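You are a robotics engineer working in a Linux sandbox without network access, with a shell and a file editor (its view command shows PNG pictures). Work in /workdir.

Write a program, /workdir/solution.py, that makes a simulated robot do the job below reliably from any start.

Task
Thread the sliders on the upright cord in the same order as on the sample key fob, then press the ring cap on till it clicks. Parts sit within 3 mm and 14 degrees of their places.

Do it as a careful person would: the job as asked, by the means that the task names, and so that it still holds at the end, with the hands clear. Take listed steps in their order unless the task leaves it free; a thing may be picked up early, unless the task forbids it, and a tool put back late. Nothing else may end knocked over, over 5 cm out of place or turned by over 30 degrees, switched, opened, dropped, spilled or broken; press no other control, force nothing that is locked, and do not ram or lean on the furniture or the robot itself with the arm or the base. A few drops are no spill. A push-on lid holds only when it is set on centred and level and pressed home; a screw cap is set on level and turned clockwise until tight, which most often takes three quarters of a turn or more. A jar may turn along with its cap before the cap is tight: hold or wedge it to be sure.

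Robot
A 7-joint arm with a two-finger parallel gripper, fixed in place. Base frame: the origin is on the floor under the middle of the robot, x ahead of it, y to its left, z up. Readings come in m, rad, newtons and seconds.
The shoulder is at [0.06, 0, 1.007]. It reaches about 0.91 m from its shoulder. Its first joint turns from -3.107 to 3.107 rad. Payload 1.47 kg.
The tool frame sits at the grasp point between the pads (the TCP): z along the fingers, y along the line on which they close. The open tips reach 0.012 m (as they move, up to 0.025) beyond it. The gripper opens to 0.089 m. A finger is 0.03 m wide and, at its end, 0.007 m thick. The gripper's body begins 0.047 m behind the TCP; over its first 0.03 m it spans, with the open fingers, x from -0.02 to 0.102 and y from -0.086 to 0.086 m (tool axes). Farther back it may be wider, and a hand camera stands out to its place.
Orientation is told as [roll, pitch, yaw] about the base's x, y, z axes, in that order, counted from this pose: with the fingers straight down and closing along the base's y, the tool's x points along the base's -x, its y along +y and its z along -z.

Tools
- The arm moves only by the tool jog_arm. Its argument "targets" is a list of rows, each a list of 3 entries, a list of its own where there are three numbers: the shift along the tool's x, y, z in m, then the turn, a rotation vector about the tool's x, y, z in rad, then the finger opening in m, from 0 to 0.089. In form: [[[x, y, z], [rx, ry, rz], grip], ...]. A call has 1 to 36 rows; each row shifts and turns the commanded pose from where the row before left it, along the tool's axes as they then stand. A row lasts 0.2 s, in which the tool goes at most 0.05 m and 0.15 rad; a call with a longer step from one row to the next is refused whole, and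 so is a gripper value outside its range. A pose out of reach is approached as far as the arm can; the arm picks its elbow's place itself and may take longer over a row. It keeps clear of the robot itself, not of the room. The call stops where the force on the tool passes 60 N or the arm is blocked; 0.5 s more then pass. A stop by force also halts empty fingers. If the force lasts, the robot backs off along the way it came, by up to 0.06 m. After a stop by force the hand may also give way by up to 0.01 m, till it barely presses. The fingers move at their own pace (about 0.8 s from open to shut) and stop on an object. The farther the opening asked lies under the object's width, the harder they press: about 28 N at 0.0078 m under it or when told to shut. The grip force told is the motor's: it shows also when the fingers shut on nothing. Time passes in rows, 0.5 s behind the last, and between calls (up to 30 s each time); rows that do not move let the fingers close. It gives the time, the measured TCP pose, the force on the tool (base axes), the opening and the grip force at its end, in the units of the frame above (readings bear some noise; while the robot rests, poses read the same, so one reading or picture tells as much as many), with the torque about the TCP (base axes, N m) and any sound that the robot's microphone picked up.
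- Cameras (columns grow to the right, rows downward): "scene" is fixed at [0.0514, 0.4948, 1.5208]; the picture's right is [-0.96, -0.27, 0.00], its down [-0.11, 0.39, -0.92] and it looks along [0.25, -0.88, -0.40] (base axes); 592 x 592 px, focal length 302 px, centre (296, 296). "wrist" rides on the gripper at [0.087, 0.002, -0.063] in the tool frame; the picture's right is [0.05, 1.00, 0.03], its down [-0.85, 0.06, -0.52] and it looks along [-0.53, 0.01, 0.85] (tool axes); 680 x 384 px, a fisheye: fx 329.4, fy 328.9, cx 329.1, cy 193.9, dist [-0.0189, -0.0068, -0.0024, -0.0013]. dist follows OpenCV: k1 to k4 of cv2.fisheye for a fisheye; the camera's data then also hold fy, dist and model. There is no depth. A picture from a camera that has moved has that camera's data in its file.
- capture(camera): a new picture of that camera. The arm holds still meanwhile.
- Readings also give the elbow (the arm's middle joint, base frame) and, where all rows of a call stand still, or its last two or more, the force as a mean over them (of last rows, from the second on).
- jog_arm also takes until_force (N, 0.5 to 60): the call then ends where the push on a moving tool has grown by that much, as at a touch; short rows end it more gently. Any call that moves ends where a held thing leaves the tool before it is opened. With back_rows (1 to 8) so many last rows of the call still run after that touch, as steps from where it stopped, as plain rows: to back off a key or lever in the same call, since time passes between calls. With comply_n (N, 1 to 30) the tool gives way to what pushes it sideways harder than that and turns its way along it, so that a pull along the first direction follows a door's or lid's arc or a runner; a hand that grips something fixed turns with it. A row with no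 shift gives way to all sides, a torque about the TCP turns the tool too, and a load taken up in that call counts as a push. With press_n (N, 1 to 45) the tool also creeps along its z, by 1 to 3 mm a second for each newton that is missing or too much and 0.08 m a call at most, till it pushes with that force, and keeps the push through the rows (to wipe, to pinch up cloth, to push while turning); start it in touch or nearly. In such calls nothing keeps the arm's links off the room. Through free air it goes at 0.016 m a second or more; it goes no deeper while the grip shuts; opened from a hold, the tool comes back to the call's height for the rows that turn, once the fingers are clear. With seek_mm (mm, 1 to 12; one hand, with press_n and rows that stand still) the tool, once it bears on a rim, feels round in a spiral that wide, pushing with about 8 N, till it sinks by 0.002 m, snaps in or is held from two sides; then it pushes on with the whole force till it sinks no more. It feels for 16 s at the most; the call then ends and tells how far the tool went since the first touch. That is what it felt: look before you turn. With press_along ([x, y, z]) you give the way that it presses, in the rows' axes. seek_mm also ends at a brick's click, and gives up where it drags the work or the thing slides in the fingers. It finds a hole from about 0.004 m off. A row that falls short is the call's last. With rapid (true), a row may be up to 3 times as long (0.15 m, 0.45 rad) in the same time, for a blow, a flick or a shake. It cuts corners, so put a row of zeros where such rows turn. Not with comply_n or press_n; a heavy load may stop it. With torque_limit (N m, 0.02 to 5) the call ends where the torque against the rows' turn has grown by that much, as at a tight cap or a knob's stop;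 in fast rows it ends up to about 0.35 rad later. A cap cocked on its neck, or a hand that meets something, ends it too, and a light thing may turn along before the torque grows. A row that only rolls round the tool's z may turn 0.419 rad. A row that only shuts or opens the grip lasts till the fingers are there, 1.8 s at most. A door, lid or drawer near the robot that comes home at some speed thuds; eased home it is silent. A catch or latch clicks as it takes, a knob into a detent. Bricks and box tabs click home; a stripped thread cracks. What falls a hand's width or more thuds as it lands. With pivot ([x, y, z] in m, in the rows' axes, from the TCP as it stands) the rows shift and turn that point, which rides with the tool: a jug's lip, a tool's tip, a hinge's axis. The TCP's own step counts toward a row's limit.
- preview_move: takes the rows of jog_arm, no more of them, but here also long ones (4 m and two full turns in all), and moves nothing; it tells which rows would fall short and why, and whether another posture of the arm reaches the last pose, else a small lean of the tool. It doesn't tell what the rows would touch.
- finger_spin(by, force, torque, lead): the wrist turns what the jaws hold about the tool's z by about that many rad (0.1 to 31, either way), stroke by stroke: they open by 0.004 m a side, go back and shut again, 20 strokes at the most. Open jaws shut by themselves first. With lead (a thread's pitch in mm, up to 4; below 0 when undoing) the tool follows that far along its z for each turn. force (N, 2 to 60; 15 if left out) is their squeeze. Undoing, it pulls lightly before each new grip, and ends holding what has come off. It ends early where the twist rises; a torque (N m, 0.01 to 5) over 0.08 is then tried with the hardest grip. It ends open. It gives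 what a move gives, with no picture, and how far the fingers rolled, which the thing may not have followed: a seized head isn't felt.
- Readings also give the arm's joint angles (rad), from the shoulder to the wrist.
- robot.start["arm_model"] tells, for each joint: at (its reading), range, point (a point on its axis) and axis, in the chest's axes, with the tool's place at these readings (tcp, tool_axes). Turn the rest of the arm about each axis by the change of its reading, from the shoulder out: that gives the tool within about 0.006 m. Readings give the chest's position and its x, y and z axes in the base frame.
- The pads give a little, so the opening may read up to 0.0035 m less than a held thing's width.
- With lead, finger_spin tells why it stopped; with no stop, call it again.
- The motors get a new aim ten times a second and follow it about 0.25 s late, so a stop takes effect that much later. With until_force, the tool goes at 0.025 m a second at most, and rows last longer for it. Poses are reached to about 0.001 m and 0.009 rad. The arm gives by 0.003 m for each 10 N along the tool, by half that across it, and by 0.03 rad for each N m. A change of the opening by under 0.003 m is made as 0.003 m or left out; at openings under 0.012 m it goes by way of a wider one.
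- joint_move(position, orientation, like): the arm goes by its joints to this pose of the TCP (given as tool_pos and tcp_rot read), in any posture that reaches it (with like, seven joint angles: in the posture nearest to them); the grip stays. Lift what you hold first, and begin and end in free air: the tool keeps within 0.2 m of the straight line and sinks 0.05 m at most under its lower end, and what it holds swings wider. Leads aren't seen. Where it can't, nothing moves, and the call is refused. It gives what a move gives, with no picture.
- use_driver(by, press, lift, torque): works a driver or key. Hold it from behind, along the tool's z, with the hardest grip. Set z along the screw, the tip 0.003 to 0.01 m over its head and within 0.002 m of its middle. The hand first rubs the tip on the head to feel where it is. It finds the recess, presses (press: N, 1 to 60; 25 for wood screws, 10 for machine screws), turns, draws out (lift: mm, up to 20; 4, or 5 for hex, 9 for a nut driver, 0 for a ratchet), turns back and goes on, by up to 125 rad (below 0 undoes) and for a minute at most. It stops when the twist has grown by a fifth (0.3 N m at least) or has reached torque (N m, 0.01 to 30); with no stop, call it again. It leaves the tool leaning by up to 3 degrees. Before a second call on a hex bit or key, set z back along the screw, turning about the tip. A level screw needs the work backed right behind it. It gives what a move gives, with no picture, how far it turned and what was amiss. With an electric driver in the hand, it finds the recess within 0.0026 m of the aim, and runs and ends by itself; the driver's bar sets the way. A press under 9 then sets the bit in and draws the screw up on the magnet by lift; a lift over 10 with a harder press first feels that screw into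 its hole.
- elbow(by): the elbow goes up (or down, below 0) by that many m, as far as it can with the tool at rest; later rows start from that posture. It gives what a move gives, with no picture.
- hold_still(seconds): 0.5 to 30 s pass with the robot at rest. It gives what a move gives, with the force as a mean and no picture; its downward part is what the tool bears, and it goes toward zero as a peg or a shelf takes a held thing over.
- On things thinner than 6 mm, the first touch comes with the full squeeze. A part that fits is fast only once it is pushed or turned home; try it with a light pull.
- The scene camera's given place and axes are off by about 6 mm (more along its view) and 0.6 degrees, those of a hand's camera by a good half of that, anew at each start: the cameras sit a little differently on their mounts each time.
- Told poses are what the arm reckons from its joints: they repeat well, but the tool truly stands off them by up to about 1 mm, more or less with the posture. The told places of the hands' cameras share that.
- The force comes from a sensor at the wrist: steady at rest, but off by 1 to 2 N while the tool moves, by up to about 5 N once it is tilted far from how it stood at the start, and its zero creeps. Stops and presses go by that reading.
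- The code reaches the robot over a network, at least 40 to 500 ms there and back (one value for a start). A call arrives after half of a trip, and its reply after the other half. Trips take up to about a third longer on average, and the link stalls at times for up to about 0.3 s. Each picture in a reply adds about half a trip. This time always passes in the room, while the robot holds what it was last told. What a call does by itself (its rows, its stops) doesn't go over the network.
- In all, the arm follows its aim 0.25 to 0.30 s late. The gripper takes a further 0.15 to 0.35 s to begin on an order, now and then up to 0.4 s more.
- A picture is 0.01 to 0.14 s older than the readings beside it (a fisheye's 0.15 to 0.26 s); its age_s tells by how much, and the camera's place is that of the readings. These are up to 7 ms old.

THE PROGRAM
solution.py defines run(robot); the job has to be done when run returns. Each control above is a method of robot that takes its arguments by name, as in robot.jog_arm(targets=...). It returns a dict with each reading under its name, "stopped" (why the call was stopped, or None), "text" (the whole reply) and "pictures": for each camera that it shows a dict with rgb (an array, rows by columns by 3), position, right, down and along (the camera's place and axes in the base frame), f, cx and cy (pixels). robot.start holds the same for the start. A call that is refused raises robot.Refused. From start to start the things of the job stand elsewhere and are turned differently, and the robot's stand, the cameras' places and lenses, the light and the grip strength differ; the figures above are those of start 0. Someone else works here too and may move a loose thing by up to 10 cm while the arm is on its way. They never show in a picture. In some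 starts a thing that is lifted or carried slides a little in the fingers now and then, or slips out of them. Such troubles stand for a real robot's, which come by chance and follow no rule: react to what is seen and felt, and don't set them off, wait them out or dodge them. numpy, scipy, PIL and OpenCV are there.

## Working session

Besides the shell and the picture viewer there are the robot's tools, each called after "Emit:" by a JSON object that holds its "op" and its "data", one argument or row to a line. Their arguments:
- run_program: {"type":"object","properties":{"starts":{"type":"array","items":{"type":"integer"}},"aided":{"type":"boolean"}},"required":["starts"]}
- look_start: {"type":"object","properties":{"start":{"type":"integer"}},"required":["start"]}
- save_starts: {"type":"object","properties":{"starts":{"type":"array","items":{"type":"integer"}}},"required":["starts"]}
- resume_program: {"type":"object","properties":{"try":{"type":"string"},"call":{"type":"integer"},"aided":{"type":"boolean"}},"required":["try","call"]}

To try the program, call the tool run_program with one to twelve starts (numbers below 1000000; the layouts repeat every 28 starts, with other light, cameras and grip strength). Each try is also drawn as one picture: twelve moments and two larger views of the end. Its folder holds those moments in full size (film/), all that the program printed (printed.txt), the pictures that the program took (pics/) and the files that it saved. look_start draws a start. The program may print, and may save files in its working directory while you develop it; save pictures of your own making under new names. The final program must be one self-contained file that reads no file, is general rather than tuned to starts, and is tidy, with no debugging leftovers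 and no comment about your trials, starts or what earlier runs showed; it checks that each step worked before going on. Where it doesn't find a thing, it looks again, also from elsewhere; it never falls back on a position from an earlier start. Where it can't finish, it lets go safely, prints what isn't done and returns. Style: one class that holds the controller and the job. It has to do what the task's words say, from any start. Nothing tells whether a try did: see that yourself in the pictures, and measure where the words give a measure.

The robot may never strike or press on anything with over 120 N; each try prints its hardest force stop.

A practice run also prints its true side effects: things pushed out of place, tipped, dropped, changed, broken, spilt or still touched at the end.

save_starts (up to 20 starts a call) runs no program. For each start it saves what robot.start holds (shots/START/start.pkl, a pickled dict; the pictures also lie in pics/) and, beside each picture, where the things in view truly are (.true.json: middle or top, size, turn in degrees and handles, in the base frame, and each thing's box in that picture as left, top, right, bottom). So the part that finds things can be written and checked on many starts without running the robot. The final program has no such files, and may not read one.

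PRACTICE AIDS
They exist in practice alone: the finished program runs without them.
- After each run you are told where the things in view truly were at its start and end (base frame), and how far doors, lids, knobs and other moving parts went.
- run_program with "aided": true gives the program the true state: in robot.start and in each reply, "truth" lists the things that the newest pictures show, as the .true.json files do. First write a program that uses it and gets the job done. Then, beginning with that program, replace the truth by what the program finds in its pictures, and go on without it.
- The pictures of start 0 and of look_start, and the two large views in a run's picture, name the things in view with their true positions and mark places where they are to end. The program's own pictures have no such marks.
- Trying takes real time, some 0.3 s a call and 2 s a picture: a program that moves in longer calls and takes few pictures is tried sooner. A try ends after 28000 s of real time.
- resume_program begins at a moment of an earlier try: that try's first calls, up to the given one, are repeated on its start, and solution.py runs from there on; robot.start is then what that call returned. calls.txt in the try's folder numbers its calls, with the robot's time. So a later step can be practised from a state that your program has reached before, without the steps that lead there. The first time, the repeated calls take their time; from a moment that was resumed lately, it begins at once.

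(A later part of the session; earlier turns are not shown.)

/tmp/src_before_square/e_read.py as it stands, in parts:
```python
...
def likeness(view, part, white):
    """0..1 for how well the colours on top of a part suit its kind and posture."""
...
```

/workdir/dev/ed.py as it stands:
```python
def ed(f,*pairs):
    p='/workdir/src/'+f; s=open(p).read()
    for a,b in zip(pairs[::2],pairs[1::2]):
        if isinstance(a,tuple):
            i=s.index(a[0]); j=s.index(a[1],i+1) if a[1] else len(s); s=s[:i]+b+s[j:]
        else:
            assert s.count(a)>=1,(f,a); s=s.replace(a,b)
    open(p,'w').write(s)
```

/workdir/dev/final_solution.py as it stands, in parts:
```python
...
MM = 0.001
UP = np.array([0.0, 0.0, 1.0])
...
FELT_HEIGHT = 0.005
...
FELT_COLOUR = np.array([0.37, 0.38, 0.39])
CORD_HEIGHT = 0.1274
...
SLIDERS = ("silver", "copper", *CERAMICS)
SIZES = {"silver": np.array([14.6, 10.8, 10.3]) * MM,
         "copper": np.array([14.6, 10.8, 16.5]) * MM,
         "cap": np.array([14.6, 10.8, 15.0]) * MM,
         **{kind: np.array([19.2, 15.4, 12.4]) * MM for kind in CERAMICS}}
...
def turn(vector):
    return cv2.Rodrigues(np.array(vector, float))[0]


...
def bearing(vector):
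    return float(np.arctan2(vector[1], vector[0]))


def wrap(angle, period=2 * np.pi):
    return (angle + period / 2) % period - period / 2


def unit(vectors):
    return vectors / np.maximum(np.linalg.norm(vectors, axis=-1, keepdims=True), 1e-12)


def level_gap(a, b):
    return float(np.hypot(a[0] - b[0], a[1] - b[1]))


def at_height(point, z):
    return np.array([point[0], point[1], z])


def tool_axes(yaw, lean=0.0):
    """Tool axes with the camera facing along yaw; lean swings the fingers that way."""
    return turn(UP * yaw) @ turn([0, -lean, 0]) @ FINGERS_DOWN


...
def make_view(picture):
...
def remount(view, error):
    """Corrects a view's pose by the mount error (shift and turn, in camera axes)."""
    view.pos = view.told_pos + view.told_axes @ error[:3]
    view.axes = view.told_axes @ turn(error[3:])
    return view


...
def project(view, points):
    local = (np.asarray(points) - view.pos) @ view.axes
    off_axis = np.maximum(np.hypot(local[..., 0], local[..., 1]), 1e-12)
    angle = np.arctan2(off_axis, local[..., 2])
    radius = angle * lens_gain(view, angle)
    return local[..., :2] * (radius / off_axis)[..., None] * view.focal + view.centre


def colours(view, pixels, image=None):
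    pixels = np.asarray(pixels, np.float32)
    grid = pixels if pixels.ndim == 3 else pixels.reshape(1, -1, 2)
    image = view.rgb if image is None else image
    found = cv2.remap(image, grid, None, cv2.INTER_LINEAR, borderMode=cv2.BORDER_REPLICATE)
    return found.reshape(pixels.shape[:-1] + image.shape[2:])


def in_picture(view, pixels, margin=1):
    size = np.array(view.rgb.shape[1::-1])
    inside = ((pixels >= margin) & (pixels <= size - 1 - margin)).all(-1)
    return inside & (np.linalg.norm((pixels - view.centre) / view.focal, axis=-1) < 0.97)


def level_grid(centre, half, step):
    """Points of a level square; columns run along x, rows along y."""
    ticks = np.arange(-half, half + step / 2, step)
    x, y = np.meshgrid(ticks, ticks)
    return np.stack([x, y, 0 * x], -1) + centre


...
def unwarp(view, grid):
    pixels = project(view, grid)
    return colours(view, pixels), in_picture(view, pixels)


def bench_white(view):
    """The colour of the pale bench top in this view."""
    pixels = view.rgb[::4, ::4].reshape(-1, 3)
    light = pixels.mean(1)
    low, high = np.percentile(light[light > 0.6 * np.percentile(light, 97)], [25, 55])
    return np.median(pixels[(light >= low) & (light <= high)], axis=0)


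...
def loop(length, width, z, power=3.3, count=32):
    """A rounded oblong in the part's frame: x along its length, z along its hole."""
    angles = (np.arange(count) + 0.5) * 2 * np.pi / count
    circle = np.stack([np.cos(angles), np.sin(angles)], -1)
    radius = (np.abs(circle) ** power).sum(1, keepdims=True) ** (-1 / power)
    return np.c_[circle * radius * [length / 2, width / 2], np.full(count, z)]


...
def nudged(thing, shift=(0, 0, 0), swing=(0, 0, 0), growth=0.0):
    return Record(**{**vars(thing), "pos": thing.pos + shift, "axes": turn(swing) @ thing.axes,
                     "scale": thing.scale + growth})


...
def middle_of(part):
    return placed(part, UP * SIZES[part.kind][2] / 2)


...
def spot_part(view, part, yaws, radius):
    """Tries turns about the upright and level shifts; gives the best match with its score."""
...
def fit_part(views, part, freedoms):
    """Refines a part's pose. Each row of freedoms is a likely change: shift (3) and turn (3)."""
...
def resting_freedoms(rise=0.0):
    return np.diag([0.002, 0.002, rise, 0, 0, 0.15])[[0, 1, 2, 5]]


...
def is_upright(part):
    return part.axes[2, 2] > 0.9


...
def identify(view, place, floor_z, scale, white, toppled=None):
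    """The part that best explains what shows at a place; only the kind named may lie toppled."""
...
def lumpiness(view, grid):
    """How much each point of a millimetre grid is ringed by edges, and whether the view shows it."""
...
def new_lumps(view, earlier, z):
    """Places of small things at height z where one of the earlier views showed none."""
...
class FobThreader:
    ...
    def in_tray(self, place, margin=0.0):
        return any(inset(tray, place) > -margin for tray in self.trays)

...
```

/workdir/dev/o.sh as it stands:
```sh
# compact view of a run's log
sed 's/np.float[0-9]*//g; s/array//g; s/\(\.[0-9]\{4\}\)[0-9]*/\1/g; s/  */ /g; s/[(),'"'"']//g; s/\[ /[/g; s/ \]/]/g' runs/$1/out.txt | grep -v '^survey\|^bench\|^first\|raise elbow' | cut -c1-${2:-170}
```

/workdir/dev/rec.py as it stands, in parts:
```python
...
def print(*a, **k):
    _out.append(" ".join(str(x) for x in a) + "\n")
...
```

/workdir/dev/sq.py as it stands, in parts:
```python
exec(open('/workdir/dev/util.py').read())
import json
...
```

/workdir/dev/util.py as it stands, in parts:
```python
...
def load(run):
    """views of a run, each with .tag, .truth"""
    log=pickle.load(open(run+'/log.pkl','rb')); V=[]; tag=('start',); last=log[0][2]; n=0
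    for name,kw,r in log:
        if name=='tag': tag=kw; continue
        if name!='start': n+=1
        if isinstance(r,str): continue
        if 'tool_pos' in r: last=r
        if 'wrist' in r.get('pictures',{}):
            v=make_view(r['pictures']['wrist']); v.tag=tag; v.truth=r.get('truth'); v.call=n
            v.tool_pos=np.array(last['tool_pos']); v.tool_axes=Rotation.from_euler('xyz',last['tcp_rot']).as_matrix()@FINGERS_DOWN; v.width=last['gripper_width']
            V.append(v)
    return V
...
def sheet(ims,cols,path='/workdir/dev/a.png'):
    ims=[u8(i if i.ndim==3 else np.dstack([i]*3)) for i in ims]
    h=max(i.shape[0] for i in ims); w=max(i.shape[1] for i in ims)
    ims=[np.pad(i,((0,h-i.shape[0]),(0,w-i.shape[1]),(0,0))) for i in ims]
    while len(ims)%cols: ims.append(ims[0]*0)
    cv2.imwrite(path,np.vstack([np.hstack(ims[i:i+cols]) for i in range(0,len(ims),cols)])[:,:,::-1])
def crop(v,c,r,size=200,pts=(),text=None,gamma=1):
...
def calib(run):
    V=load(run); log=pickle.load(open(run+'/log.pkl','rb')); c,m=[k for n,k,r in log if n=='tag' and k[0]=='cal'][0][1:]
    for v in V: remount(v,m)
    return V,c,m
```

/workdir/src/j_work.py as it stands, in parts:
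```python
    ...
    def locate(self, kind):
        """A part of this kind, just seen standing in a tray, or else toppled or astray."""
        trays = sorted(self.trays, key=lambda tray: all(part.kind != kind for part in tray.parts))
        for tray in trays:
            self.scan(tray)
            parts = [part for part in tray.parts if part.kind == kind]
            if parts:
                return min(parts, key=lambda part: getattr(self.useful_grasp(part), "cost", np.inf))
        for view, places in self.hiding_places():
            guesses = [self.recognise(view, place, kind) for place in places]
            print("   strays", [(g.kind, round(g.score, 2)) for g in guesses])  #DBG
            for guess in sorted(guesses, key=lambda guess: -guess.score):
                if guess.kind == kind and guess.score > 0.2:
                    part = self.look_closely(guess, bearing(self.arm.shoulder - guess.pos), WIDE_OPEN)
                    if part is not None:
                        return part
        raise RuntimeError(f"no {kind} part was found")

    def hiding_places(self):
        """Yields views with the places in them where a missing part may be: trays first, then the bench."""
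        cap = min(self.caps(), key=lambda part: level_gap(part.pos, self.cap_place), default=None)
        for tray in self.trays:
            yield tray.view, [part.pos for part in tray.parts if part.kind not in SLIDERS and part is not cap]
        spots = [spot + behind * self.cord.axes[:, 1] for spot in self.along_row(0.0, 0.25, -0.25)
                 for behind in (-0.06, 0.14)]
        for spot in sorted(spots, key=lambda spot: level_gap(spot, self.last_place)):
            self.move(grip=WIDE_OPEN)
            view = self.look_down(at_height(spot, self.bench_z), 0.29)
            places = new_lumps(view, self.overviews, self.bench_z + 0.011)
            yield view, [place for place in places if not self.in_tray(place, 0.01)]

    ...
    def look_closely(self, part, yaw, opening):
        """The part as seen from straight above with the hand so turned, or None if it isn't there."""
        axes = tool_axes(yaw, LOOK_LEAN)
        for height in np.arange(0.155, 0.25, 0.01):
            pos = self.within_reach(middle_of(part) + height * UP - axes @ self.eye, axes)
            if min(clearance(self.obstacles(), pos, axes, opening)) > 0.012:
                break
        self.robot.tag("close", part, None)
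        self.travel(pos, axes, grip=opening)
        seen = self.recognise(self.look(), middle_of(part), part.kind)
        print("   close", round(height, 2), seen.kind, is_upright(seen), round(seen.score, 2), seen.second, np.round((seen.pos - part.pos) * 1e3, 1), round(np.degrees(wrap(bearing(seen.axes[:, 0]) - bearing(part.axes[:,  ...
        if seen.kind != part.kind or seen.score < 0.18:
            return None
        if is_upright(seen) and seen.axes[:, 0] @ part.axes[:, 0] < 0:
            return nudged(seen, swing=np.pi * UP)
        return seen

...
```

Emit:
{"op": "run_program", "data": {
  "starts": [176,177],
  "aided": true
}}

```text
start 176: the program ran to its end; ended at 705 s after 438 calls; force stops 0; side effects: none; picture: runs/035_start176/film.png
truly, at the start (base frame, m): silver grooved slider middle [0.678, -0.185, 0.8], turned 95.0 degrees; teal ceramic slider middle [0.741, -0.164, 0.801], turned 124.0 degrees; white ceramic slider middle [0.697, 0.193, 0.801], turned -21.0 degrees; copper crystal slider middle [0.653, 0.177, 0.803], turned 87.0 degrees; red ceramic slider middle [0.713, 0.102, 0.801], turned -140.0 degrees; teal ceramic slider middle [0.671, 0.141, 0.801], turned 123.0 degrees; silver grooved slider middle [0.699, -0.161, 0.8], turned -62.0 degrees; ring cap middle [0.738, -0.223, 0.807], turned 13.0 degrees; bead tray middle [0.696, 0.127, 0.797], turned -76.0 degrees; blue ceramic slider middle [0.68, 0.076, 0.801], turned -76.0 degrees
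truly, at the end (base frame, m): silver grooved slider middle [0.758, -0.057, 0.82], turned 92.0 degrees; teal ceramic slider middle [0.758, -0.058, 0.878], turned 95.0 degrees; white ceramic slider middle [0.758, -0.057, 0.841], turned 92.0 degrees; copper crystal slider middle [0.758, -0.057, 0.854], turned -87.0 degrees; red ceramic slider middle [0.758, -0.057, 0.867], turned -85.0 degrees; teal ceramic slider middle [0.758, -0.057, 0.83], turned 92.0 degrees; silver grooved slider middle [0.758, -0.057, 0.888], turned 90.0 degrees; ring cap middle [0.758, -0.057, 0.906], turned 93.0 degrees; upright leather cord middle [0.758, -0.057, 0.852], turned -88.0 degrees; blue ceramic slider middle [0.681, 0.075, 0.801], turned -77.0 degrees; glue cap middle [0.858, 0.083, 0.853], turned -49.0 degrees; glue bottle middle [0.858, 0.083, 0.828], turned -49.0 degrees; bead tray middle [0.696, 0.127, 0.797], turned -77.0 degrees; findings tray middle [0.708, -0.196, 0.797], turned -101.0 degrees; polishing cloth middle [0.939, -0.075, 0.792], its own corners [[0.864, -0.024, 0.792], [0.889, -0.144, 0.793], [1.01, -0.126, 0.792], [0.986, -0.005, 0.792]], 100% lying open; bronze ribbed magnetic clasp half middle [0.888, 0.119, 0.796], turned -105.0 degrees
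truly, parts that move: turntable switch slides from 0 (shut) to 24 (open) mm: 0 at the start, 0 to 0 on the way, 0 at the end; turntable plate turns from 0 (shut) to 360 (open) degrees: 0 at the start, 0 to 0 on the way, 0 at the end

start 177: the program ran to its end; ended at 742 s after 433 calls; force stops 0; side effects: none; picture: runs/035_start177/film.png
truly, at the start (base frame, m): teal ceramic slider middle [0.626, -0.4, 0.814], turned -137.0 degrees; copper crystal slider middle [0.658, -0.462, 0.816], turned -99.0 degrees; ring cap middle [0.599, -0.486, 0.82], turned -25.0 degrees
truly, at the end (base frame, m): silver grooved slider middle [0.624, -0.265, 0.836], turned -90.0 degrees; teal ceramic slider middle [0.624, -0.265, 0.902], turned -91.0 degrees; white ceramic slider middle [0.624, -0.265, 0.86], turned 90.0 degrees; copper crystal slider middle [0.625, -0.265, 0.875], turned -90.0 degrees; red ceramic slider middle [0.624, -0.265, 0.89], turned 87.0 degrees; teal ceramic slider middle [0.624, -0.265, 0.847], turned -90.0 degrees; silver grooved slider middle [0.624, -0.265, 0.914], turned 89.0 degrees; ring cap middle [0.624, -0.265, 0.935], turned -91.0 degrees; upright leather cord middle [0.624, -0.265, 0.873], turned -91.0 degrees; blue ceramic slider middle [0.57, -0.122, 0.814], turned -66.0 degrees; findings tray middle [0.615, -0.441, 0.808], turned -72.0 degrees; glue cap middle [0.807, -0.192, 0.874], turned -81.0 degrees; bead tray middle [0.574, -0.065, 0.808], turned -66.0 degrees; glue bottle middle [0.807, -0.192, 0.845], turned -81.0 degrees; polishing cloth middle [0.803, -0.299, 0.804], its own corners [[0.733, -0.241, 0.804], [0.747, -0.363, 0.805], [0.87, -0.355, 0.804], [0.856, -0.233, 0.804]], 100% lying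 open; bronze ribbed magnetic clasp half middle [0.735, -0.076, 0.809], turned -106.0 degrees
truly, parts that move: turntable switch slides from 0 (shut) to 25 (open) mm: 0 at the start, 0 to 0 on the way, 0 at the end; turntable plate turns from 0 (shut) to 360 (open) degrees: -0 at the start, -0 to -0 on the way, -0 at the end
```

```bash
cd /workdir && cp dev/final_034.py solution.py; sh dev/o.sh 035_start176 120 | sed -n '/ADD copper/,/ADD red/p' | grep -v 'settle\|nudge\|sparkle' | head -24; for s in 176 177; do echo; sh dev/o.sh 035_start$s 110 | sed -n '/ADD cap/,$p' | grep -v 'settle\|push' | head -22; done
```

```text
ADD copper 315.6
scan 0.0002 [red 0.51 blue 0.43 copper 0.28]
 close 0.16 copper True 0.39 cap 0.02 [0.4 -0.1 0.] 1
 grasp True 0.8 lean -0.45 w 0.0096 0.0186 [-0.0075 0. 0.0303] twist -1.43
 shut 0.0095 [-0.0001 -0.0007 -0.0002] [-0.02 -0.11 0.77]
 cord now [0.19 -0.18 -0.] twist 1.59
 in True [0.5 -0.49 -6.52] [-0.4 0.4 0.4]
 covered copper 0.8048
ADD red 375.6

ADD cap 536.3
scan 0.0003 [cap 0.43]
 close 0.16 cap True 0.38 cap 0.31 [0.3 0.1 0.] -16
 grasp True 0.8 lean -0.15 w 0.013 0.022 [-0.0006 -0. 0.0287] twist 1.39
 shut 0.0136 [-0.0006 0.0003 -0.0002] [-0.13 0.22 0.36]
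 cord now [0.22 0.04 -0.] twist -0.15
 ! 581.7 stopped in row 11: the force on the tool changed by as much as was asked; the commanded pose now lies
 in False [-0.12 0.21 -0.87] [0. 0.3 1.5]
Trying again: the cap part caught on the cords tip.
ADD cap 581.7
scan 0.0003 [blue 0.49]
 set down False 0.0 [0.086 0.515 0.183 1.745 -0.138 0.74 0.093]
 ! 593.0 stopped in row 19: the force on the tool changed by as much as was asked; the commanded pose now lies
 at [0.7 0.3 0.5]
 covered cap 0.0
scan 0.0003 []
scan 0.0007 [blue 0.41 cap 0.35]
 close 0.16 cap True 0.4 cap 0.3 [-0.1 -0.3 0.] 4
 grasp True 0.8 lean -0.15 w 0.013 0.022 [-0.0006 -0. 0.0287] twist -0.35
 shut 0.0133 [0.0003 -0.0008 0.001] [-0.07 -0.04 0.98]
 cord now [0.37 0.24 -0.] twist -0.18
 in True [0.11 0.69 -6.73] [-0.1 -0.1 0.9]

ADD cap 677.7
scan 0.0 [cap 0.43]
 close 0.16 cap True 0.5 cap 0.33 [-0.5 -0.1 0.] 9
 grasp True 0.49 lean -0.15 w 0.0113 0.0203 [-0.0054 -0. 0.028] twist -0.41
 shut 0.0112 [-0.0002 -0. 0.0003] [0.17 1.12 0.35]
 cord now [-0. -0. -0.] twist 1.18
 in True [0.18 -0.11 -6.61] [-0.2 1.1 0.]
 ! 731.8 None [heard: snap] [-0.04 1.25 3.] 0.0112
 covered cap 1.0
Done: threaded silver teal white copper red teal silver; the cap clicked.
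```

```bash
cd /workdir && rm -f dev/a.png && python3 - <<'EOF'
exec(open('dev/util.py').read())
ims=[]
for run in sorted(glob.glob('runs/0[123][0-9]*')):
    if not os.path.exists(run+'/log.pkl') or int(run[5:8]) not in (16,17,21,26,32,35): continue
    V,c,m=calib(run); out=[]
    for i,v in enumerate(V):
        if v.tag[0]=='over' and v.tag[1].kind=='cap' and v.truth:
            g,cord=v.tag[1:]; t=[t for t in v.truth if 'ring cap' in t['name']][0]; u=[t for t in v.truth if 'upright' in t['name']][0]
            d=(np.array(t['centre'])-u['centre'])@c.axes*1e3
            out.append('%s d%.0f,%.0f y%d t%d'%('S' if g.width>.0125 else 'L',d[0],d[1],wrap(t['yaw']-u['yaw'],180),t['tilt']))
        if run.endswith('035_start176') and v.tag[0] in('close','over','in') and v.tag[1].kind in('cap',) or run.endswith('035_start176') and v.tag[0]=='close' and v.tag[1].kind=='copper':
            p=middle_of(v.tag[1]) if v.tag[0]=='close' else v.tool_pos+v.tool_axes@v.tag[1].hold
            ims.append(crop(v,project(v,p),45,170,gamma=.7,text=v.tag[0]))
    print(run[5:].replace('_start','/'),*out,end=' ; ')
sheet(ims,7)
EOF
sed -n '/^def identify/,/^def find_parts/p' src/e_read.py
```

```text
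016/112 L d-0,0 y0 t0 ; 016/114 L d1,-0 y0 t0 ; 016/118 L d0,0 y0 t1 ; 017/113 L d0,0 y-1 t0 ; 017/115 L d-0,-1 y1 t0 ; 017/116 L d-1,0 y1 t1 ; 017/117 L d-0,0 y0 t0 ; 017/121 L d-0,0 y1 t0 ; 017/122 L d-0,-1 y2 t0 ; 017/124 L d1,0 y3 t0 ; 017/126 L d-0,1 y-2 t1 ; 021/121 L d-6,0 y19 t91 L d-6,1 y50 t90 L d-6,0 y-84 t90 L d-6,1 y-77 t90 ; 021/122 L d-4,-0 y69 t90 L d-4,-0 y-33 t90 L d-4,-0 y57 t90 L d-5,-0 y-81 t90 ; 026/115 L d-0,0 y0 t1 ; 032/158 L d1,0 y2 t0 ; 032/161 L d-1,1 y1 t0 ; 032/162 L d1,-0 y-1 t0 ; 032/163 L d-0,1 y2 t0 ; 035/176 S d0,-0 y20 t1 S d0,-0 y0 t0 ; 035/177 L d-0,-1 y0 t0 ; def identify(view, place, floor_z, scale, white, toppled=None):
    """The part that best explains what shows at a place; only the kind named may lie toppled."""
    sight = (place - view.pos) / (place[2] - view.pos[2])
    radius = int(0.005 * view.focal[0] / np.linalg.norm(place - view.pos))
    postures = [(kinds, np.eye(3), 1, 1.0) for kinds in (CERAMICS, ["silver"], ["copper"], ["cap"])]
    if toppled is not None:
        postures += [([toppled], turn(fall), 2, weight * (1.35 if toppled == "cap" else 1.0))
                     for fall, weight in [([np.pi / 2, 0, 0], 1.0), ([0, -np.pi / 2, 0], 0.88)]]
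    guesses = []
    for kinds, axes, leeway, weight in postures:
        size = SIZES[kinds[0]] * scale
        depth = size @ axes[2]
        middle = at_height(place + sight * (floor_z + depth - place[2]), floor_z + depth / 2)
        part = Record(kind=kinds[0], pos=middle - size[2] / 2 * axes[:, 2], axes=axes, scale=scale)
        part = spot_part(view, part, np.arange(0, leeway * np.pi, 0.22), leeway * radius)
        part = fit_part([view], part, resting_freedoms())
        for kind in kinds:
            guess = Record(**{**vars(part), "kind": kind})
            guess.score *= likeness(view, guess, white) * weight
            guess.hollow = likeness.hollow  #DBG
            guesses.append(guess)
    guesses.sort(key=lambda g: -g.score * (1.3 if g.kind == toppled else 1.0)); guesses[0].second = guesses[1].kind, round(guesses[1].score, 2)  #DBG
    return max(guesses, key=lambda guess: guess.score * (1.3 if guess.kind == toppled else 1.0))


def lumpiness(view, grid):
    """How much each point of a millimetre grid is ringed by edges, and whether the view shows it."""
    image, seen = unwarp(view, grid)
    slopes = np.array(np.gradient(np.log(cv2.GaussianBlur(image, (0, 0), 1.0) + 60), axis=(0, 1)))
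    slopes /= np.hypot(np.hypot(*slopes), 0.02)
    a, b, c = (cv2.GaussianBlur(p.mean(2), (0, 0), 10) for p in (slopes[0] ** 2, slopes[0] * slopes[1], slopes[1] ** 2))
    return (a + c) / 2 - np.hypot((a - c) / 2, b), seen


def new_lumps(view, earlier, z):
    """Places of small things at height z where one of the earlier views showed none."""
    grid = level_grid(at_height(view.pos, z), 0.16, MM)
    now, seen = lumpiness(view, grid)
    before = np.min([np.where(shown, then, 1.0) for then, shown in (lumpiness(old, grid) for old in earlier)], axis=0)
    places = grid[seen & (now == ndimage.maximum_filter(now, 21)) & (now > 2.5 * before + 0.025)]
    pale = (view.rgb / bench_white(view)).min(2)
    return [place for place in places
            if (colours(view, project(view, place + loop(0.05, 0.05, 0.0)), pale) > 0.62).mean() > 0.7]


def inset(tray, points):
    """How far inside a tray's rim the points lie."""
    return (tray.size / 2 - np.abs((points - tray.pos) @ turn(UP * tray.yaw))[..., :2]).min(-1)


def find_parts(view, tray, floor_z, scale):
```

View /workdir/dev/a.png

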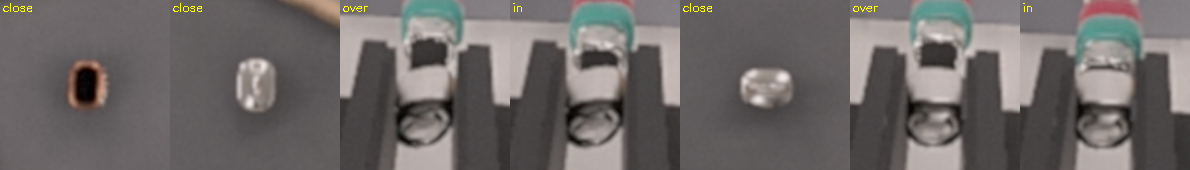

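```bash
cd /workdir && cat > dev/yawerr.py <<'EOF'
exec(open('/workdir/dev/util.py').read())
if not os.path.exists('/tmp/close.pkl'):
    S=[]
    for run in sorted(glob.glob('runs/0[123][0-9]*')):
        if not os.path.exists(run+'/log.pkl') or int(run[5:8]) not in (12,14,16,17,24,25,26,28,32,33,35): continue
        try: V,c,m=calib(run)
        except Exception: continue
        for v in V:
            if v.tag[0]=='close' and v.truth:
                p=v.tag[1]; t=[t for t in v.truth if p.kind in t['name'] and level_gap(t['centre'],p.pos)<.004 and t['tilt']<3]
                if t and is_upright(p):
                    v.rgb=v.rgb.astype(np.uint8); v.truth=None; v.tag=None; S.append((run[5:],v,p,t[0],c.scale))
    pickle.dump(S,open('/tmp/close.pkl','wb'))
S=pickle.load(open('/tmp/close.pkl','rb'))
def one(i):
    run,v,p,t,scale=S[i]; v=Record(**{**vars(v),'rgb':v.rgb.astype(np.float32)})
    white=np.median(colours(v,project(v,p.pos+loop(.034,.034,0.))),axis=0)/FELT_COLOUR
    g=identify(v,p.pos+.011*UP,p.pos[2],scale,white,p.kind)
    return p.kind,g.kind==p.kind and is_upright(g),wrap(np.degrees(bearing(g.axes[:,0]))-t['yaw'],180),g.score,run
from multiprocessing import Pool
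cv2.setNumThreads(1)
t0=time.time()
with Pool(os.cpu_count()) as P: R=P.map(one,range(len(S)))
for k in SIZES:
    r=[x for x in R if x[0]==k]
    if r:
        e=np.array([x[2] for x in r]); print(k,len(r),'wrong',sum(not x[1] for x in r),'sd %.1f'%e.std(),'worst',np.round(sorted(e,key=abs)[-5:]),'minscore %.2f'%min(x[3] for x in r))
print(round(time.time()-t0))
EOF
OMP_NUM_THREADS=1 python3 dev/yawerr.py
```

```text
silver 67 wrong 0 sd 1.2 worst [ 2. -3.  3.  3. -3.] minscore 0.49
copper 32 wrong 0 sd 4.2 worst [-5. -6. -6.  7. 16.] minscore 0.22
cap 25 wrong 0 sd 4.7 worst [  5.   5.  -6.   6. -18.] minscore 0.35
teal 57 wrong 0 sd 1.1 worst [-2. -2. -2. -3. -3.] minscore 0.41
red 27 wrong 0 sd 1.5 worst [-2. -2.  3. -3. -4.] minscore 0.34
white 35 wrong 0 sd 1.4 worst [-2.  2.  3.  4.  4.] minscore 0.54
108
```

```bash
cd /workdir && cat > dev/yawerr2.py <<'EOF'
exec(open('/workdir/dev/util.py').read())
S=[s for s in pickle.load(open('/tmp/close.pkl','rb')) if s[2].kind in('cap','copper')]
R={}
for run,v,p,t,scale in S:
    v.rgb=v.rgb.astype(np.float32); err=lambda g:wrap(np.degrees(bearing(g.axes[:,0]))-t['yaw'],180)
    radius=int(.005*v.focal[0]/np.linalg.norm(p.pos+.011*UP-v.pos))
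    part=Record(kind=p.kind,pos=p.pos,axes=np.eye(3),scale=scale)
    fit=lambda g:fit_part([v],g,resting_freedoms())
    s0=spot_part(v,part,np.arange(0,np.pi,.22),radius); a=fit(s0)
    b=max([a]+[fit(nudged(a,swing=s*UP)) for s in(-.2,.2)],key=lambda g:g.score)
    s2=spot_part(v,a,np.arange(-.4,.41,.05),1); c=fit(s2)
    d=fit(fit(a))
    for n,g in zip(['spot','fit','multi','respot','refit','thrice'],(s0,a,b,s2,c,d)): R.setdefault((p.kind,n),[]).append(err(g))
    if abs(err(a))>8: print(run,p.kind,[(round(err(g)),round(g.score,2)) for g in(s0,a,b,s2,c,d)],np.round((a.pos-t['centre'])[:2]*1e3,1))
for k,e in sorted(R.items()): print(k,'sd %.1f'%np.std(e),np.round(sorted(e,key=abs)[-5:]))
EOF
OMP_NUM_THREADS=1 python3 dev/yawerr2.py
```

```text
024_start115 copper [(12, 0.48), (16, 0.35), (16, 0.35), (10, 0.49), (14, 0.34), (17, 0.34)] [-0.2 -0.4]
('cap', 'fit') sd 2.9 [-5.  5.  5.  5. -6.]
('cap', 'multi') sd 3.1 [-5.  5.  5.  5. -6.]
('cap', 'refit') sd 3.1 [-4. -4.  5.  6.  7.]
('cap', 'respot') sd 4.1 [-6. -6. -7.  8.  8.]
('cap', 'spot') sd 5.0 [ 8.  8. -9.  9. -9.]
('cap', 'thrice') sd 3.1 [-4. -4.  5.  6.  7.]
('copper', 'fit') sd 4.4 [-6. -6.  7.  7. 16.]
('copper', 'multi') sd 4.4 [ 6. -6.  7. -9. 16.]
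('copper', 'refit') sd 3.7 [ 5.  6.  6. -7. 14.]
('copper', 'respot') sd 3.6 [ 6. -6. -6. 10. 10.]
('copper', 'spot') sd 4.8 [-7. -7.  7. 11. 12.]
('copper', 'thrice') sd 4.2 [-5. -6. -6.  6. 17.]
```

```bash
cd /workdir && cat > dev/yawerr2.py <<'EOF'
exec(open('/workdir/dev/util.py').read())
S=[s for s in pickle.load(open('/tmp/close.pkl','rb')) if s[2].kind in('cap','copper')]
R={}; rng=np.random.default_rng(0)
for run,v,p,t,scale in S:
  v.rgb=v.rgb.astype(np.float32); err=lambda g:wrap(np.degrees(bearing(g.axes[:,0]))-t['yaw'],180)
  for k in range(12 if run=='035_start176' else 3):
    radius=int(.005*v.focal[0]/np.linalg.norm(p.pos+.011*UP-v.pos))
    part=Record(kind=p.kind,pos=p.pos+rng.uniform(-1,1,3)*[MM,MM,0],axes=np.eye(3),scale=scale)
    fit=lambda g:fit_part([v],g,resting_freedoms())
    a=fit(spot_part(v,part,np.arange(0,np.pi,.22)+rng.uniform(0,.22),radius))
    b=max([a]+[fit(nudged(a,swing=s*UP)) for s in(-.25,.25)],key=lambda g:g.score)
    c=fit(spot_part(v,a,np.arange(-.4,.41,.1),1))
    for n,g in zip(['fit','multi','refit'],(a,b,c)): R.setdefault((p.kind,n),[]).append((err(g),level_gap(g.pos,t['centre'])*1e3))
for k,e in sorted(R.items()):
    e=np.array(e); print(k,len(e),'sd %.1f'%np.std(e[:,0]),np.round(sorted(e[:,0],key=abs)[-8:]),'pos rms %.2f'%np.sqrt((e[:,1]**2).mean()))
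EOF
OMP_NUM_THREADS=1 python3 dev/yawerr2.py
```

```text
('cap', 'fit') 93 sd 3.9 [  7.   7.   7.   8.   8.   9.   9. -19.] pos rms 0.87
('cap', 'multi') 93 sd 3.2 [ 5.  5.  6.  6.  7. -7.  7. -7.] pos rms 0.86
('cap', 'refit') 93 sd 3.4 [7. 7. 7. 7. 7. 9. 9. 9.] pos rms 0.87
('copper', 'fit') 105 sd 3.8 [-6. -6. -7.  7. -8. -8. 13. 19.] pos rms 0.89
('copper', 'multi') 105 sd 3.9 [ 6.  6. -8. -8. -8.  9. 13. 19.] pos rms 0.89
('copper', 'refit') 105 sd 3.8 [-6. -6. -7. -8.  8. 14. 15. 17.] pos rms 0.89
```

```bash
cd /workdir && rm -f dev/a.png && ls runs/034_start176/pics | head -4; python3 - <<'EOF'
exec(open('dev/util.py').read())
import json
V,c,m=calib('runs/035_start176'); ims=[]; cop=np.array([.653,.177,.803]); W=[]
for f in sorted(glob.glob('runs/034_start176/pics/*wrist.png')):
    J=json.load(open(f[:-4]+'.json')); J['rgb']=cv2.imread(f)[:,:,::-1]; v=remount(make_view(J),m); v.name=os.path.basename(f)[:3]; W.append(v)
near=[i for i,v in enumerate(W) if level_gap(v.pos,cop)<.012]
print(near,len(W))
for v in W[near[0]-7:near[-1]+1][:16]:
    ims.append(crop(v,project(v,cop),60,150,gamma=.7,text='%s %.0f z%.0f'%(v.name,level_gap(v.pos,cop)*1e3,(v.pos[2]-cop[2])*1e3)))
sheet(ims,8); pickle.dump(W[near[0]-7:near[-1]+1],open('/tmp/w176.pkl','wb'))
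EOF
sed -n '/^def find_parts/,/^def [a-z_]*(/p' src/e_read.py
```

```text
000_scene.json
000_scene.png
000_wrist.json
000_wrist.png
[44] 70
def find_parts(view, tray, floor_z, scale):
    """All that lies in a tray; what is no upright part has no kind."""
    step = 0.0005
    grid = level_grid(at_height(tray.pos, floor_z + 0.011), 0.125, step)
    image, seen = unwarp(view, grid)
    seen &= inset(tray, grid) > 0.003
    white = np.median(image[seen], axis=0) / FELT_COLOUR
    ratio = cv2.GaussianBlur(image, (0, 0), 0.8) / white / FELT_COLOUR
    odd = closed(seen & ((ratio.max(2) > 1.35) | (ratio.min(2) < 0.55)), 3).astype(np.float32)
    parts = []
    while len(parts) < 14:
        _, most, _, (column, row) = cv2.minMaxLoc(cv2.GaussianBlur(odd, (0, 0), 0.005 / step))
        if most < 0.25:
            break
        part = identify(view, grid[row, column], floor_z, scale, white)
        if part.score < 0.2:
            part = Record(kind=None, pos=at_height(grid[row, column], floor_z))
        parts.append(part)
        cv2.circle(odd, (column, row), int(0.0125 / step), 0, -1)
    return parts


def column_shares(view, foot, scale):
```

View /workdir/dev/a.png

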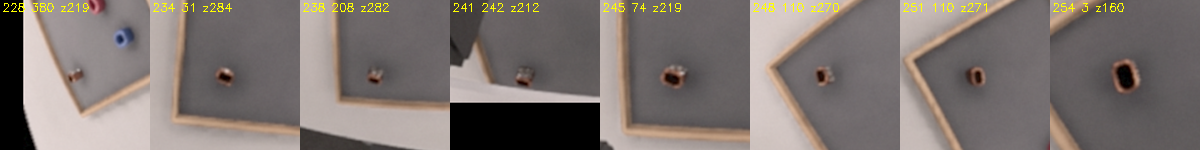

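```bash
cd /workdir && rm -f dev/a.png && sed -n '1,/^def identify/p' src/e_read.py | head -70; python3 - <<'EOF'
exec(open('dev/util.py').read())
import json
V,c,m=calib('runs/035_start176'); ims=[]; cop=np.array([.653,.177,.803]); W=[]
for f in sorted(glob.glob('runs/034_start176/pics/*wrist.png')):
    J=json.load(open(f[:-4]+'.json')); J['rgb']=cv2.imread(f)[:,:,::-1]; v=remount(make_view(J),m); v.name=os.path.basename(f)[:3]; W.append(v)
floor=c.pos[2]-(CORD_HEIGHT-FELT_HEIGHT)*c.scale
for v in W:
    if abs(level_gap(v.pos,cop)-.074)<.01 and abs(v.pos[2]-cop[2]-.219)<.01:
        foot=at_height(cop,floor); white=np.median(colours(v,project(v,foot+loop(.034,.034,0.))),axis=0)/FELT_COLOUR
        g=identify(v,foot+.011*UP,floor,c.scale,white); print(v.name,g.kind,round(g.score,2),g.second,round(likeness(v,g,white),2))
    if v.name=='241':
        ims+=[cv2.resize(v.rgb,(531,300)),crop(v,project(v,np.array([.888,.122,.796])),40,300)]
sheet(ims,2)
EOF
```

```text
# ---------------------------------------------------------------- telling parts apart

def tints(image):
    """Masks of the glazes and of copper in a colour-balanced image."""
    hue, saturation, value = cv2.split(cv2.cvtColor(image.astype(np.float32), cv2.COLOR_RGB2HSV))
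    tinted = (saturation > 0.28) & (value * saturation > 0.09)
    return {"teal": tinted & (hue > 130) & (hue < 203), "blue": tinted & (hue >= 203) & (hue < 275),
            "red": tinted & ((hue > 315) | (hue < 11)), "copper": tinted & (hue >= 11) & (hue < 50)}


def is_upright(part):
    return part.axes[2, 2] > 0.9


def likeness(view, part, white):
    """0..1 for how well the colours on top of a part suit its kind and posture."""
    frame = np.eye(3)[np.argsort(np.round(part.axes[2]), kind="stable")]
    top, outer = SIZES[part.kind] * (UP + frame[2]) / 2, frame[:2] @ SIZES[part.kind]

    def ring(size):
        return colours(view, project(view, placed(part, top + loop(*size, 0) @ frame))[None]) / white

    def warmth(masks):
        return (masks["red"] | masks["copper"]).mean()

    rim = ring(outer - (2.6 if part.kind in CERAMICS or not is_upright(part) else 1.45) * MM)
    masks = tints(rim)
    plain = ~np.any(list(masks.values()), axis=0)
    colour = {"teal": masks["teal"].mean(), "blue": masks["blue"].mean(), "red": warmth(masks) ** 2,
              "copper": warmth(masks) * (1 - warmth(tints(ring(outer + 2.6 * MM))) ** 3),
              "white": (plain & (rim.mean(2) > 0.55)).mean(), "silver": plain.mean(), "cap": plain.mean()}
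    hollow = (ring(HOLE * 0.45).max(2) < 0.26).mean()
    likeness.hollow = hollow  #DBG
    if part.kind == "cap":
        return colour["cap"] * (1 - hollow) ** 2
    hollow = hollow if part.kind == "silver" else min(1.0, 3 * hollow)
    return colour[part.kind] * (hollow if is_upright(part) else 1 - hollow)


def identify(view, place, floor_z, scale, white, toppled=None):
056 copper 0.24 ('silver', np.float64(0.08)) 0.75
143 copper 0.23 ('silver', np.float64(0.07)) 0.84
193 copper 0.26 ('white', np.float64(0.04)) 0.88
225 copper 0.26 ('white', np.float64(0.01)) 0.94
245 copper 0.31 ('silver', np.float64(0.06)) 1.0
280 cap 0.03 ('teal', np.float64(0.0)) 1.0
420 cap 0.03 ('teal', np.float64(0.0)) 1.0
```

View /workdir/dev/a.png

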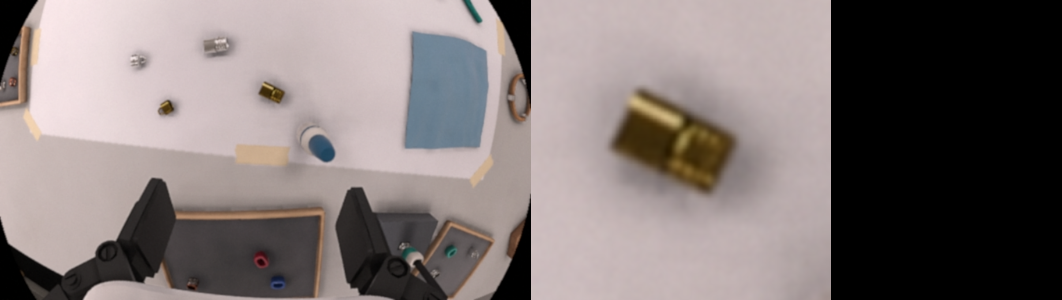

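```bash
cd /workdir && python3 - <<'EOF'
exec(open('dev/util.py').read())
import json,collections
D=collections.defaultdict(list)
for run in sorted(glob.glob('runs/0[123][0-9]*')):
    if int(run[5:8]) in (16,17,26,28,32,33,35) and os.path.exists(run+'/out.txt'):
        for l in open(run+'/out.txt'):
            if l.startswith('scan'):
                for k,s in re.findall(r"\('?(\w+)'?, (?:np.float\d*\()?([\d.]+)",l): D[k].append(float(s))
for k,s in D.items(): print(k,len(s),np.round(np.percentile(s,[0,2,10,50]),2))
V,c,m=calib('runs/035_start176'); W=[]
for f in sorted(glob.glob('runs/034_start176/pics/*wrist.png')):
    J=json.load(open(f[:-4]+'.json')); J['rgb']=cv2.imread(f)[:,:,::-1]; v=remount(make_view(J),m); v.name=os.path.basename(f)[:3]; W.append(v)
z=c.pos[2]-CORD_HEIGHT*c.scale+.011
early=[v for v in W[3:] if int(v.name)<56 or (int(v.name)<100 and v.pos[2]-z>.3)]
print([v.name for v in early])
for v in W:
    if v.name in('228','231','234','238'):
        for p in new_lumps(v,early,z):
            g=level_grid(p,.04,MM); L=[lumpiness(o,g) for o in early]
            print(v.name,np.round(p,3),'%.3f'%lumpiness(v,g)[0][40,40],' '.join('%.3f@%.2f'%(l[40,40],unit(o.pos-p)[2]) for (l,s),o in zip(L,early) if s[40,40]))
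# hues
def hue(im):
    h,s,val=cv2.split(cv2.cvtColor(im.astype(np.float32),cv2.COLOR_RGB2HSV)); return wrap(h[(s>.28)&(s*val>.09)],360)
H=[]
for run,v,p,t,scale in pickle.load(open('/tmp/close.pkl','rb')):
    if p.kind=='copper':
        v.rgb=v.rgb.astype(np.float32); white=np.median(colours(v,project(v,p.pos+loop(.034,.034,0.))),axis=0)/FELT_COLOUR
        H.append(np.percentile(hue(unwarp(v,level_grid(p.pos+.015*UP,.009,.0005))[0]/white),[5,50,95]))
print('copper hue',np.round(np.min(H,0)),np.round(np.max(H,0)))
H=[]
for run in glob.glob('runs/017*')+glob.glob('runs/03[25]*'):
    V,c,m=calib(run)
    B=[(unit(v.pos-t['centre'])[2],i,t['centre']) for i,v in enumerate(V) for t in v.truth or [] if 'bronze ribbed' in t['name'] and in_picture(v,project(v,np.array(t['centre'])),20)]
    if B:
        _,i,p=max(B); h=hue(unwarp(V[i],level_grid(np.array(p),.006,.0005))[0]/bench_white(V[i]))
        if len(h)>20: H.append(np.percentile(h,[5,50,95]))
print('bronze hue',len(H),np.round(np.min(H,0)),np.round(np.max(H,0)))
EOF
cat dev/strays.py
```

```text
white 73 [0.53 0.53 0.57 0.62]
red 94 [0.35 0.39 0.4  0.46]
blue 122 [0.29 0.35 0.36 0.4 ]
teal 142 [0.38 0.42 0.44 0.48]
silver 132 [0.39 0.43 0.46 0.55]
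copper 63 [0.21 0.25 0.29 0.38]
cap 116 [0.21 0.23 0.35 0.4 ]
None 6 [0. 0. 0. 0.]
['014', '017', '020', '022', '024', '027', '029', '031', '034', '036', '038', '041', '043', '045', '049', '053', '074']
228 [ 0.789 -0.09   0.803] 0.141 0.080@1.00 0.080@0.98 0.070@0.98 0.071@0.96 0.105@0.90 0.079@0.92 0.064@0.85 0.043@0.68 0.081@0.93 0.085@0.99 0.067@0.93 0.072@0.96 0.072@0.93 0.062@0.76 0.112@0.92 0.083@0.82 0.186@0.71
228 [ 0.655 -0.074  0.803] 0.157 0.015@0.94 0.003@0.85 0.003@0.88 0.004@0.77 0.004@0.93 0.004@0.87 0.004@0.81 0.004@0.78 0.009@0.85 0.004@0.79 0.002@0.97 0.002@0.92 0.003@0.88 0.003@0.92 0.003@0.86 0.002@0.68
234 [0.594 0.034 0.803] 0.135 0.026@0.83 0.026@0.70 0.129@0.71 0.021@0.65 0.024@0.90 0.010@0.78 0.008@0.79 0.011@0.64 0.005@0.81 0.003@0.71 0.004@0.66 0.004@0.62 0.013@0.78 0.004@0.92 0.055@0.56
234 [0.842 0.089 0.803] 0.161 0.172@0.85 0.168@0.76 0.148@0.72 0.153@0.85 0.096@0.85 0.168@0.93 0.178@0.77 0.166@0.70 0.145@0.67 0.147@0.62 0.094@0.47 0.141@0.71 0.085@0.54
238 [0.857 0.038 0.803] 0.093 0.018@0.90 0.025@0.83 0.022@0.78 0.012@0.86 0.006@0.90 0.017@0.69 0.015@0.95 0.027@0.85 0.022@0.74 0.022@0.73 0.058@0.67 0.018@0.51 0.016@0.75 0.035@0.58
238 [0.887 0.121 0.803] 0.186 0.204@0.79 0.172@0.70 0.129@0.66 0.180@0.85 0.181@0.70 0.065@0.63 0.017@0.60 0.126@0.55 0.178@0.41 0.079@0.66
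238 [0.89  0.133 0.803] 0.186 0.155@0.78 0.123@0.69 0.095@0.64 0.158@0.84 0.127@0.68 0.024@0.62 0.010@0.58 0.073@0.54 0.089@0.40 0.067@0.65
238 [0.828 0.149 0.803] 0.038 0.022@0.79 0.013@0.68 0.010@0.65 0.018@0.74 0.028@0.86 0.016@0.67 0.045@0.64 0.010@0.60 0.008@0.55 0.003@0.42 0.012@0.66 0.004@0.50
238 [0.925 0.17  0.803] 0.140 0.187@0.72 0.159@0.76 0.136@0.56 0.006@0.52 0.033@0.48 0.034@0.36
238 [0.7   0.305 0.803] 0.141 0.002@0.62 0.002@0.63 0.001@0.46 0.001@0.44 0.001@0.41 0.001@0.33 0.001@0.54 0.002@0.87
copper hue [10. 15. 23.] [25. 28. 43.]
bronze hue 14 [39. 42. 43.] [51. 52. 54.]
exec(open('dev/util.py').read())
ims=[]
for run in sorted(glob.glob('runs/019*')):
    V,c,m=calib(run)
    for v in V:
        if v.tag[0]=='stray':
            t=v.tag[1]; ims.append(crop(v,project(v,np.array(t['centre'])),45,150,text='%s %d'%(t['name'][:6],t['tilt']),gamma=.7))
sheet(ims,9)
```

```bash
cd /workdir && sed -n '/^def column_shares/,/^def column_rows/p' src/e_read.py | head -24; python3 - <<'EOF'
exec(open('dev/ed.py').read())
ed('e_read.py',
'''"""Masks of the glazes and of copper in a colour-balanced image."""''','''"""Masks of the glazes, of copper and of its yellower shades in a colour-balanced image."""''',
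'''"copper": tinted & (hue >= 11) & (hue < 50)}''','''"copper": tinted & (hue >= 11) & (hue < 50),
            "brassy": tinted & (hue >= 37) & (hue < 50)}''',
'''    hollow = hollow if part.kind == "silver" else min(1.0, 3 * hollow)
    return colour[part.kind] * (hollow if is_upright(part) else 1 - hollow)
''','''    hollow = hollow if part.kind == "silver" else min(1.0, 3 * hollow)
    if is_upright(part):
        return colour[part.kind] * hollow
    return max(0.0, colour[part.kind] - masks["brassy"].mean()) * (1 - hollow)
''',
'''def identify(view, place, floor_z, scale, white, toppled=None):
    """The part that best explains what shows at a place; only the kind named may lie toppled."""''',
'''def identify(view, place, floor_z, scale, white, sought=None):
    """The part that best explains what shows at a place; only the kind sought may lie toppled."""''',
"if toppled is not None:","if sought is not None:",
'''[([toppled], turn(fall), 2, weight * (1.35 if toppled == "cap" else 1.0))''','''[([sought], turn(fall), 2, weight * (1.35 if sought == "cap" else 1.0))''',
"kind == toppled","kind == sought",
'''        part = fit_part([view], part, resting_freedoms())
''','''        fits = [fit_part([view], nudged(part, swing=swing * UP), resting_freedoms())
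                for swing in ((0.0, -0.25, 0.25) if sought in kinds else (0.0,))]
        part = max(fits, key=lambda fit: fit.score)
''',
'''where one of the earlier views showed none."""''','''where most of the earlier views showed none."""''',
'''    before = np.min([np.where(shown, then, 1.0) for then, shown in (lumpiness(old, grid) for old in earlier)], axis=0)
''','''    then, shown = map(np.array, zip(*(lumpiness(old, grid) for old in earlier)))
    before = np.ma.median(np.ma.masked_array(then, ~shown), axis=0).filled(1.0)
''')
ed('j_work.py',
'''            for guess in sorted(guesses, key=lambda guess: -guess.score):
                if guess.kind == kind and guess.score > 0.2:
''','''            for guess in sorted(guesses, key=lambda guess: (guess.kind != kind, -guess.score)):
                if self.in_tray(guess.pos) or (guess.kind == kind and guess.score > 0.2):
                    guess.kind = kind
''',
'''            yield tray.view, [part.pos for part in tray.parts if part.kind not in SLIDERS and part is not cap]
''','''            yield tray.view, [part.pos for part in tray.parts
                              if part is not cap and (part.kind not in SLIDERS or part.score < 0.33)]
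''',
"seen.score < 0.18:","seen.score < (0.14 if is_upright(seen) else 0.18):")
EOF
grep -n toppled src/e_read.py; OMP_NUM_THREADS=1 python3 dev/yawerr.py; cat dev/drop.py
```

```text
def column_shares(view, foot, scale):
    """For each height step of an upright column, how much it looks like each kind of part."""
    face = foot + 0.003 * heading(bearing(view.pos - foot))
    grid = upright_grid(view, face, 0.0036 * scale, 0.135 * scale, COLUMN_STEP * scale)
    image, seen = unwarp(view, grid)
    image = image / bench_white(view)
    masks = tints(cv2.GaussianBlur(image, (0, 0), 1.0))
    light = np.log(image.mean(2) + 0.1)
    rise, across = (cv2.blur(np.abs(slope), (7, 7)) for slope in np.gradient(light))
    dark = cv2.blur(image.max(2), (5, 5)) < 0.24
    plain = ~np.any(list(masks.values()), axis=0) & ~dark
    rough = np.clip((rise + across - 0.02) / 0.025, 0, 1)
    speckled = np.clip(2 * across / (rise + 0.01) - 0.8, 0, 1)
    red, copper, crystals = masks["red"], masks["copper"], plain * rough * (0.6 + 0.4 * speckled)
    masks.update(white=plain * (1 - 0.7 * rough), cord=dark, crystals=crystals, red=red + 0.5 * copper,
                 silver=plain * (0.4 + rough * (0.6 - 0.3 * speckled)) + 0.3 * copper,
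                 copper=0.7 * copper + 0.3 * red + crystals)
    return {kind: (mask * seen).mean(1) for kind, mask in masks.items()}


def column_rows(length):
46:    """The part that best explains what shows at a place; only the kind sought may lie toppled."""
silver 67 wrong 0 sd 1.3 worst [ 3. -3.  3.  3.  3.] minscore 0.50
copper 32 wrong 0 sd 3.6 worst [-6.  6. -7.  7. -8.] minscore 0.22
cap 25 wrong 0 sd 3.2 worst [ 4. -5.  5. -6.  6.] minscore 0.35
teal 57 wrong 0 sd 1.3 worst [ 2. -2. -3. -3. -5.] minscore 0.41
red 27 wrong 0 sd 2.2 worst [-4. -4.  4. -5. -5.] minscore 0.34
white 35 wrong 0 sd 1.4 worst [-2.  2. -2. -3.  5.] minscore 0.55
119

_pick=FobThreader.pick; _n=[]
def pick(self,part):
    _pick(self,part); k=len(self.threaded)
    if k in _n or k not in (0,7): return
    _n.append(k); c=self.cord
    tray=min(self.trays,key=lambda t:level_gap(t.pos,part.pos))
    spot=self.free_spots(tray)[0] if k not in(4,) else at_height(c.pos-.085*c.axes[:,1],self.bench_z)
    self.travel(spot+.06*UP,tool_axes(bearing(self.arm.shoulder-spot),-1.0),None)
    self.move(spot+.022*UP-self.aim_axes@self.held.hold)
    self.let_go(); self.cord_in_doubt=k==7; raise RuntimeError("slipped (test)")
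FobThreader.pick=pick
```

```bash
cd /workdir && cat > dev/lumptest.py <<'EOF'
exec(open('/workdir/dev/util.py').read())
import json
V,c,m=calib('runs/035_start176'); W=[]
for f in sorted(glob.glob('runs/034_start176/pics/*wrist.png')):
    J=json.load(open(f[:-4]+'.json')); J['rgb']=cv2.imread(f)[:,:,::-1]; v=remount(make_view(J),m); v.name=os.path.basename(f)[:3]; W.append(v)
bz=c.pos[2]-CORD_HEIGHT*c.scale; z=bz+.011
early=[v for v in W[3:] if int(v.name)<56 or (int(v.name)<100 and v.pos[2]-z>.3)]
for v in W:
    if v.name in('228','231','234','238'):
        print(v.name,[(np.round(p[:2],2).tolist(),[(g.kind,round(float(g.score),2)) for g in [identify(v,p,bz,c.scale,bench_white(v),k) for k in('copper','silver','cap','white')] if g.score>.15]) for p in new_lumps(v,early,z)])
    if v.name=='241':
        g=identify(v,np.array([.887,.121,z]),bz,c.scale,bench_white(v),'copper'); print('clasp',g.kind,round(g.score,2))
for run in sorted(glob.glob('runs/019*')):
    V,c,m=calib(run); bz=c.pos[2]-CORD_HEIGHT*c.scale; z=bz+.011
    first=[i for i,v in enumerate(V) if v.tag[0]=='scan'][0]; early=V[3:first]; out=[]
    for v in V:
        if v.tag[0]=='stray':
            t=v.tag[1]; k='cap' if 'cap' in t['name'] else t['name'].split()[0]
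            if t['foot_top_z'][0]-bz>.003: continue
            P=[p for p in new_lumps(v,early,z) if level_gap(p,t['centre'])<.012]
            g=P and identify(v,P[0],bz,c.scale,bench_white(v),k)
            out.append('%s@%.0f:%s'%(k,(v.pos[2]-bz)*100,g and '%s %.2f'%(g.kind,g.score)))
    print(run,*out)
EOF
OMP_NUM_THREADS=1 python3 dev/lumptest.py
```

```text
228 [([0.65, -0.07], [('silver', 0.26), ('silver', 0.28), ('silver', 0.26), ('silver', 0.26)])]
234 [([0.59, 0.03], [('silver', 0.29), ('silver', 0.32), ('silver', 0.29), ('silver', 0.29)])]
238 [([0.86, 0.04], []), ([0.7, 0.31], [('silver', 0.29), ('silver', 0.29), ('silver', 0.29), ('silver', 0.29)])]
clasp cap 0.07
runs/019_start117 white@28:white 0.32 copper@16:copper 0.33 red@17:[]
runs/019_start126 copper@28:[] silver@17:[] cap@17:cap 0.41 blue@28:blue 0.53
```

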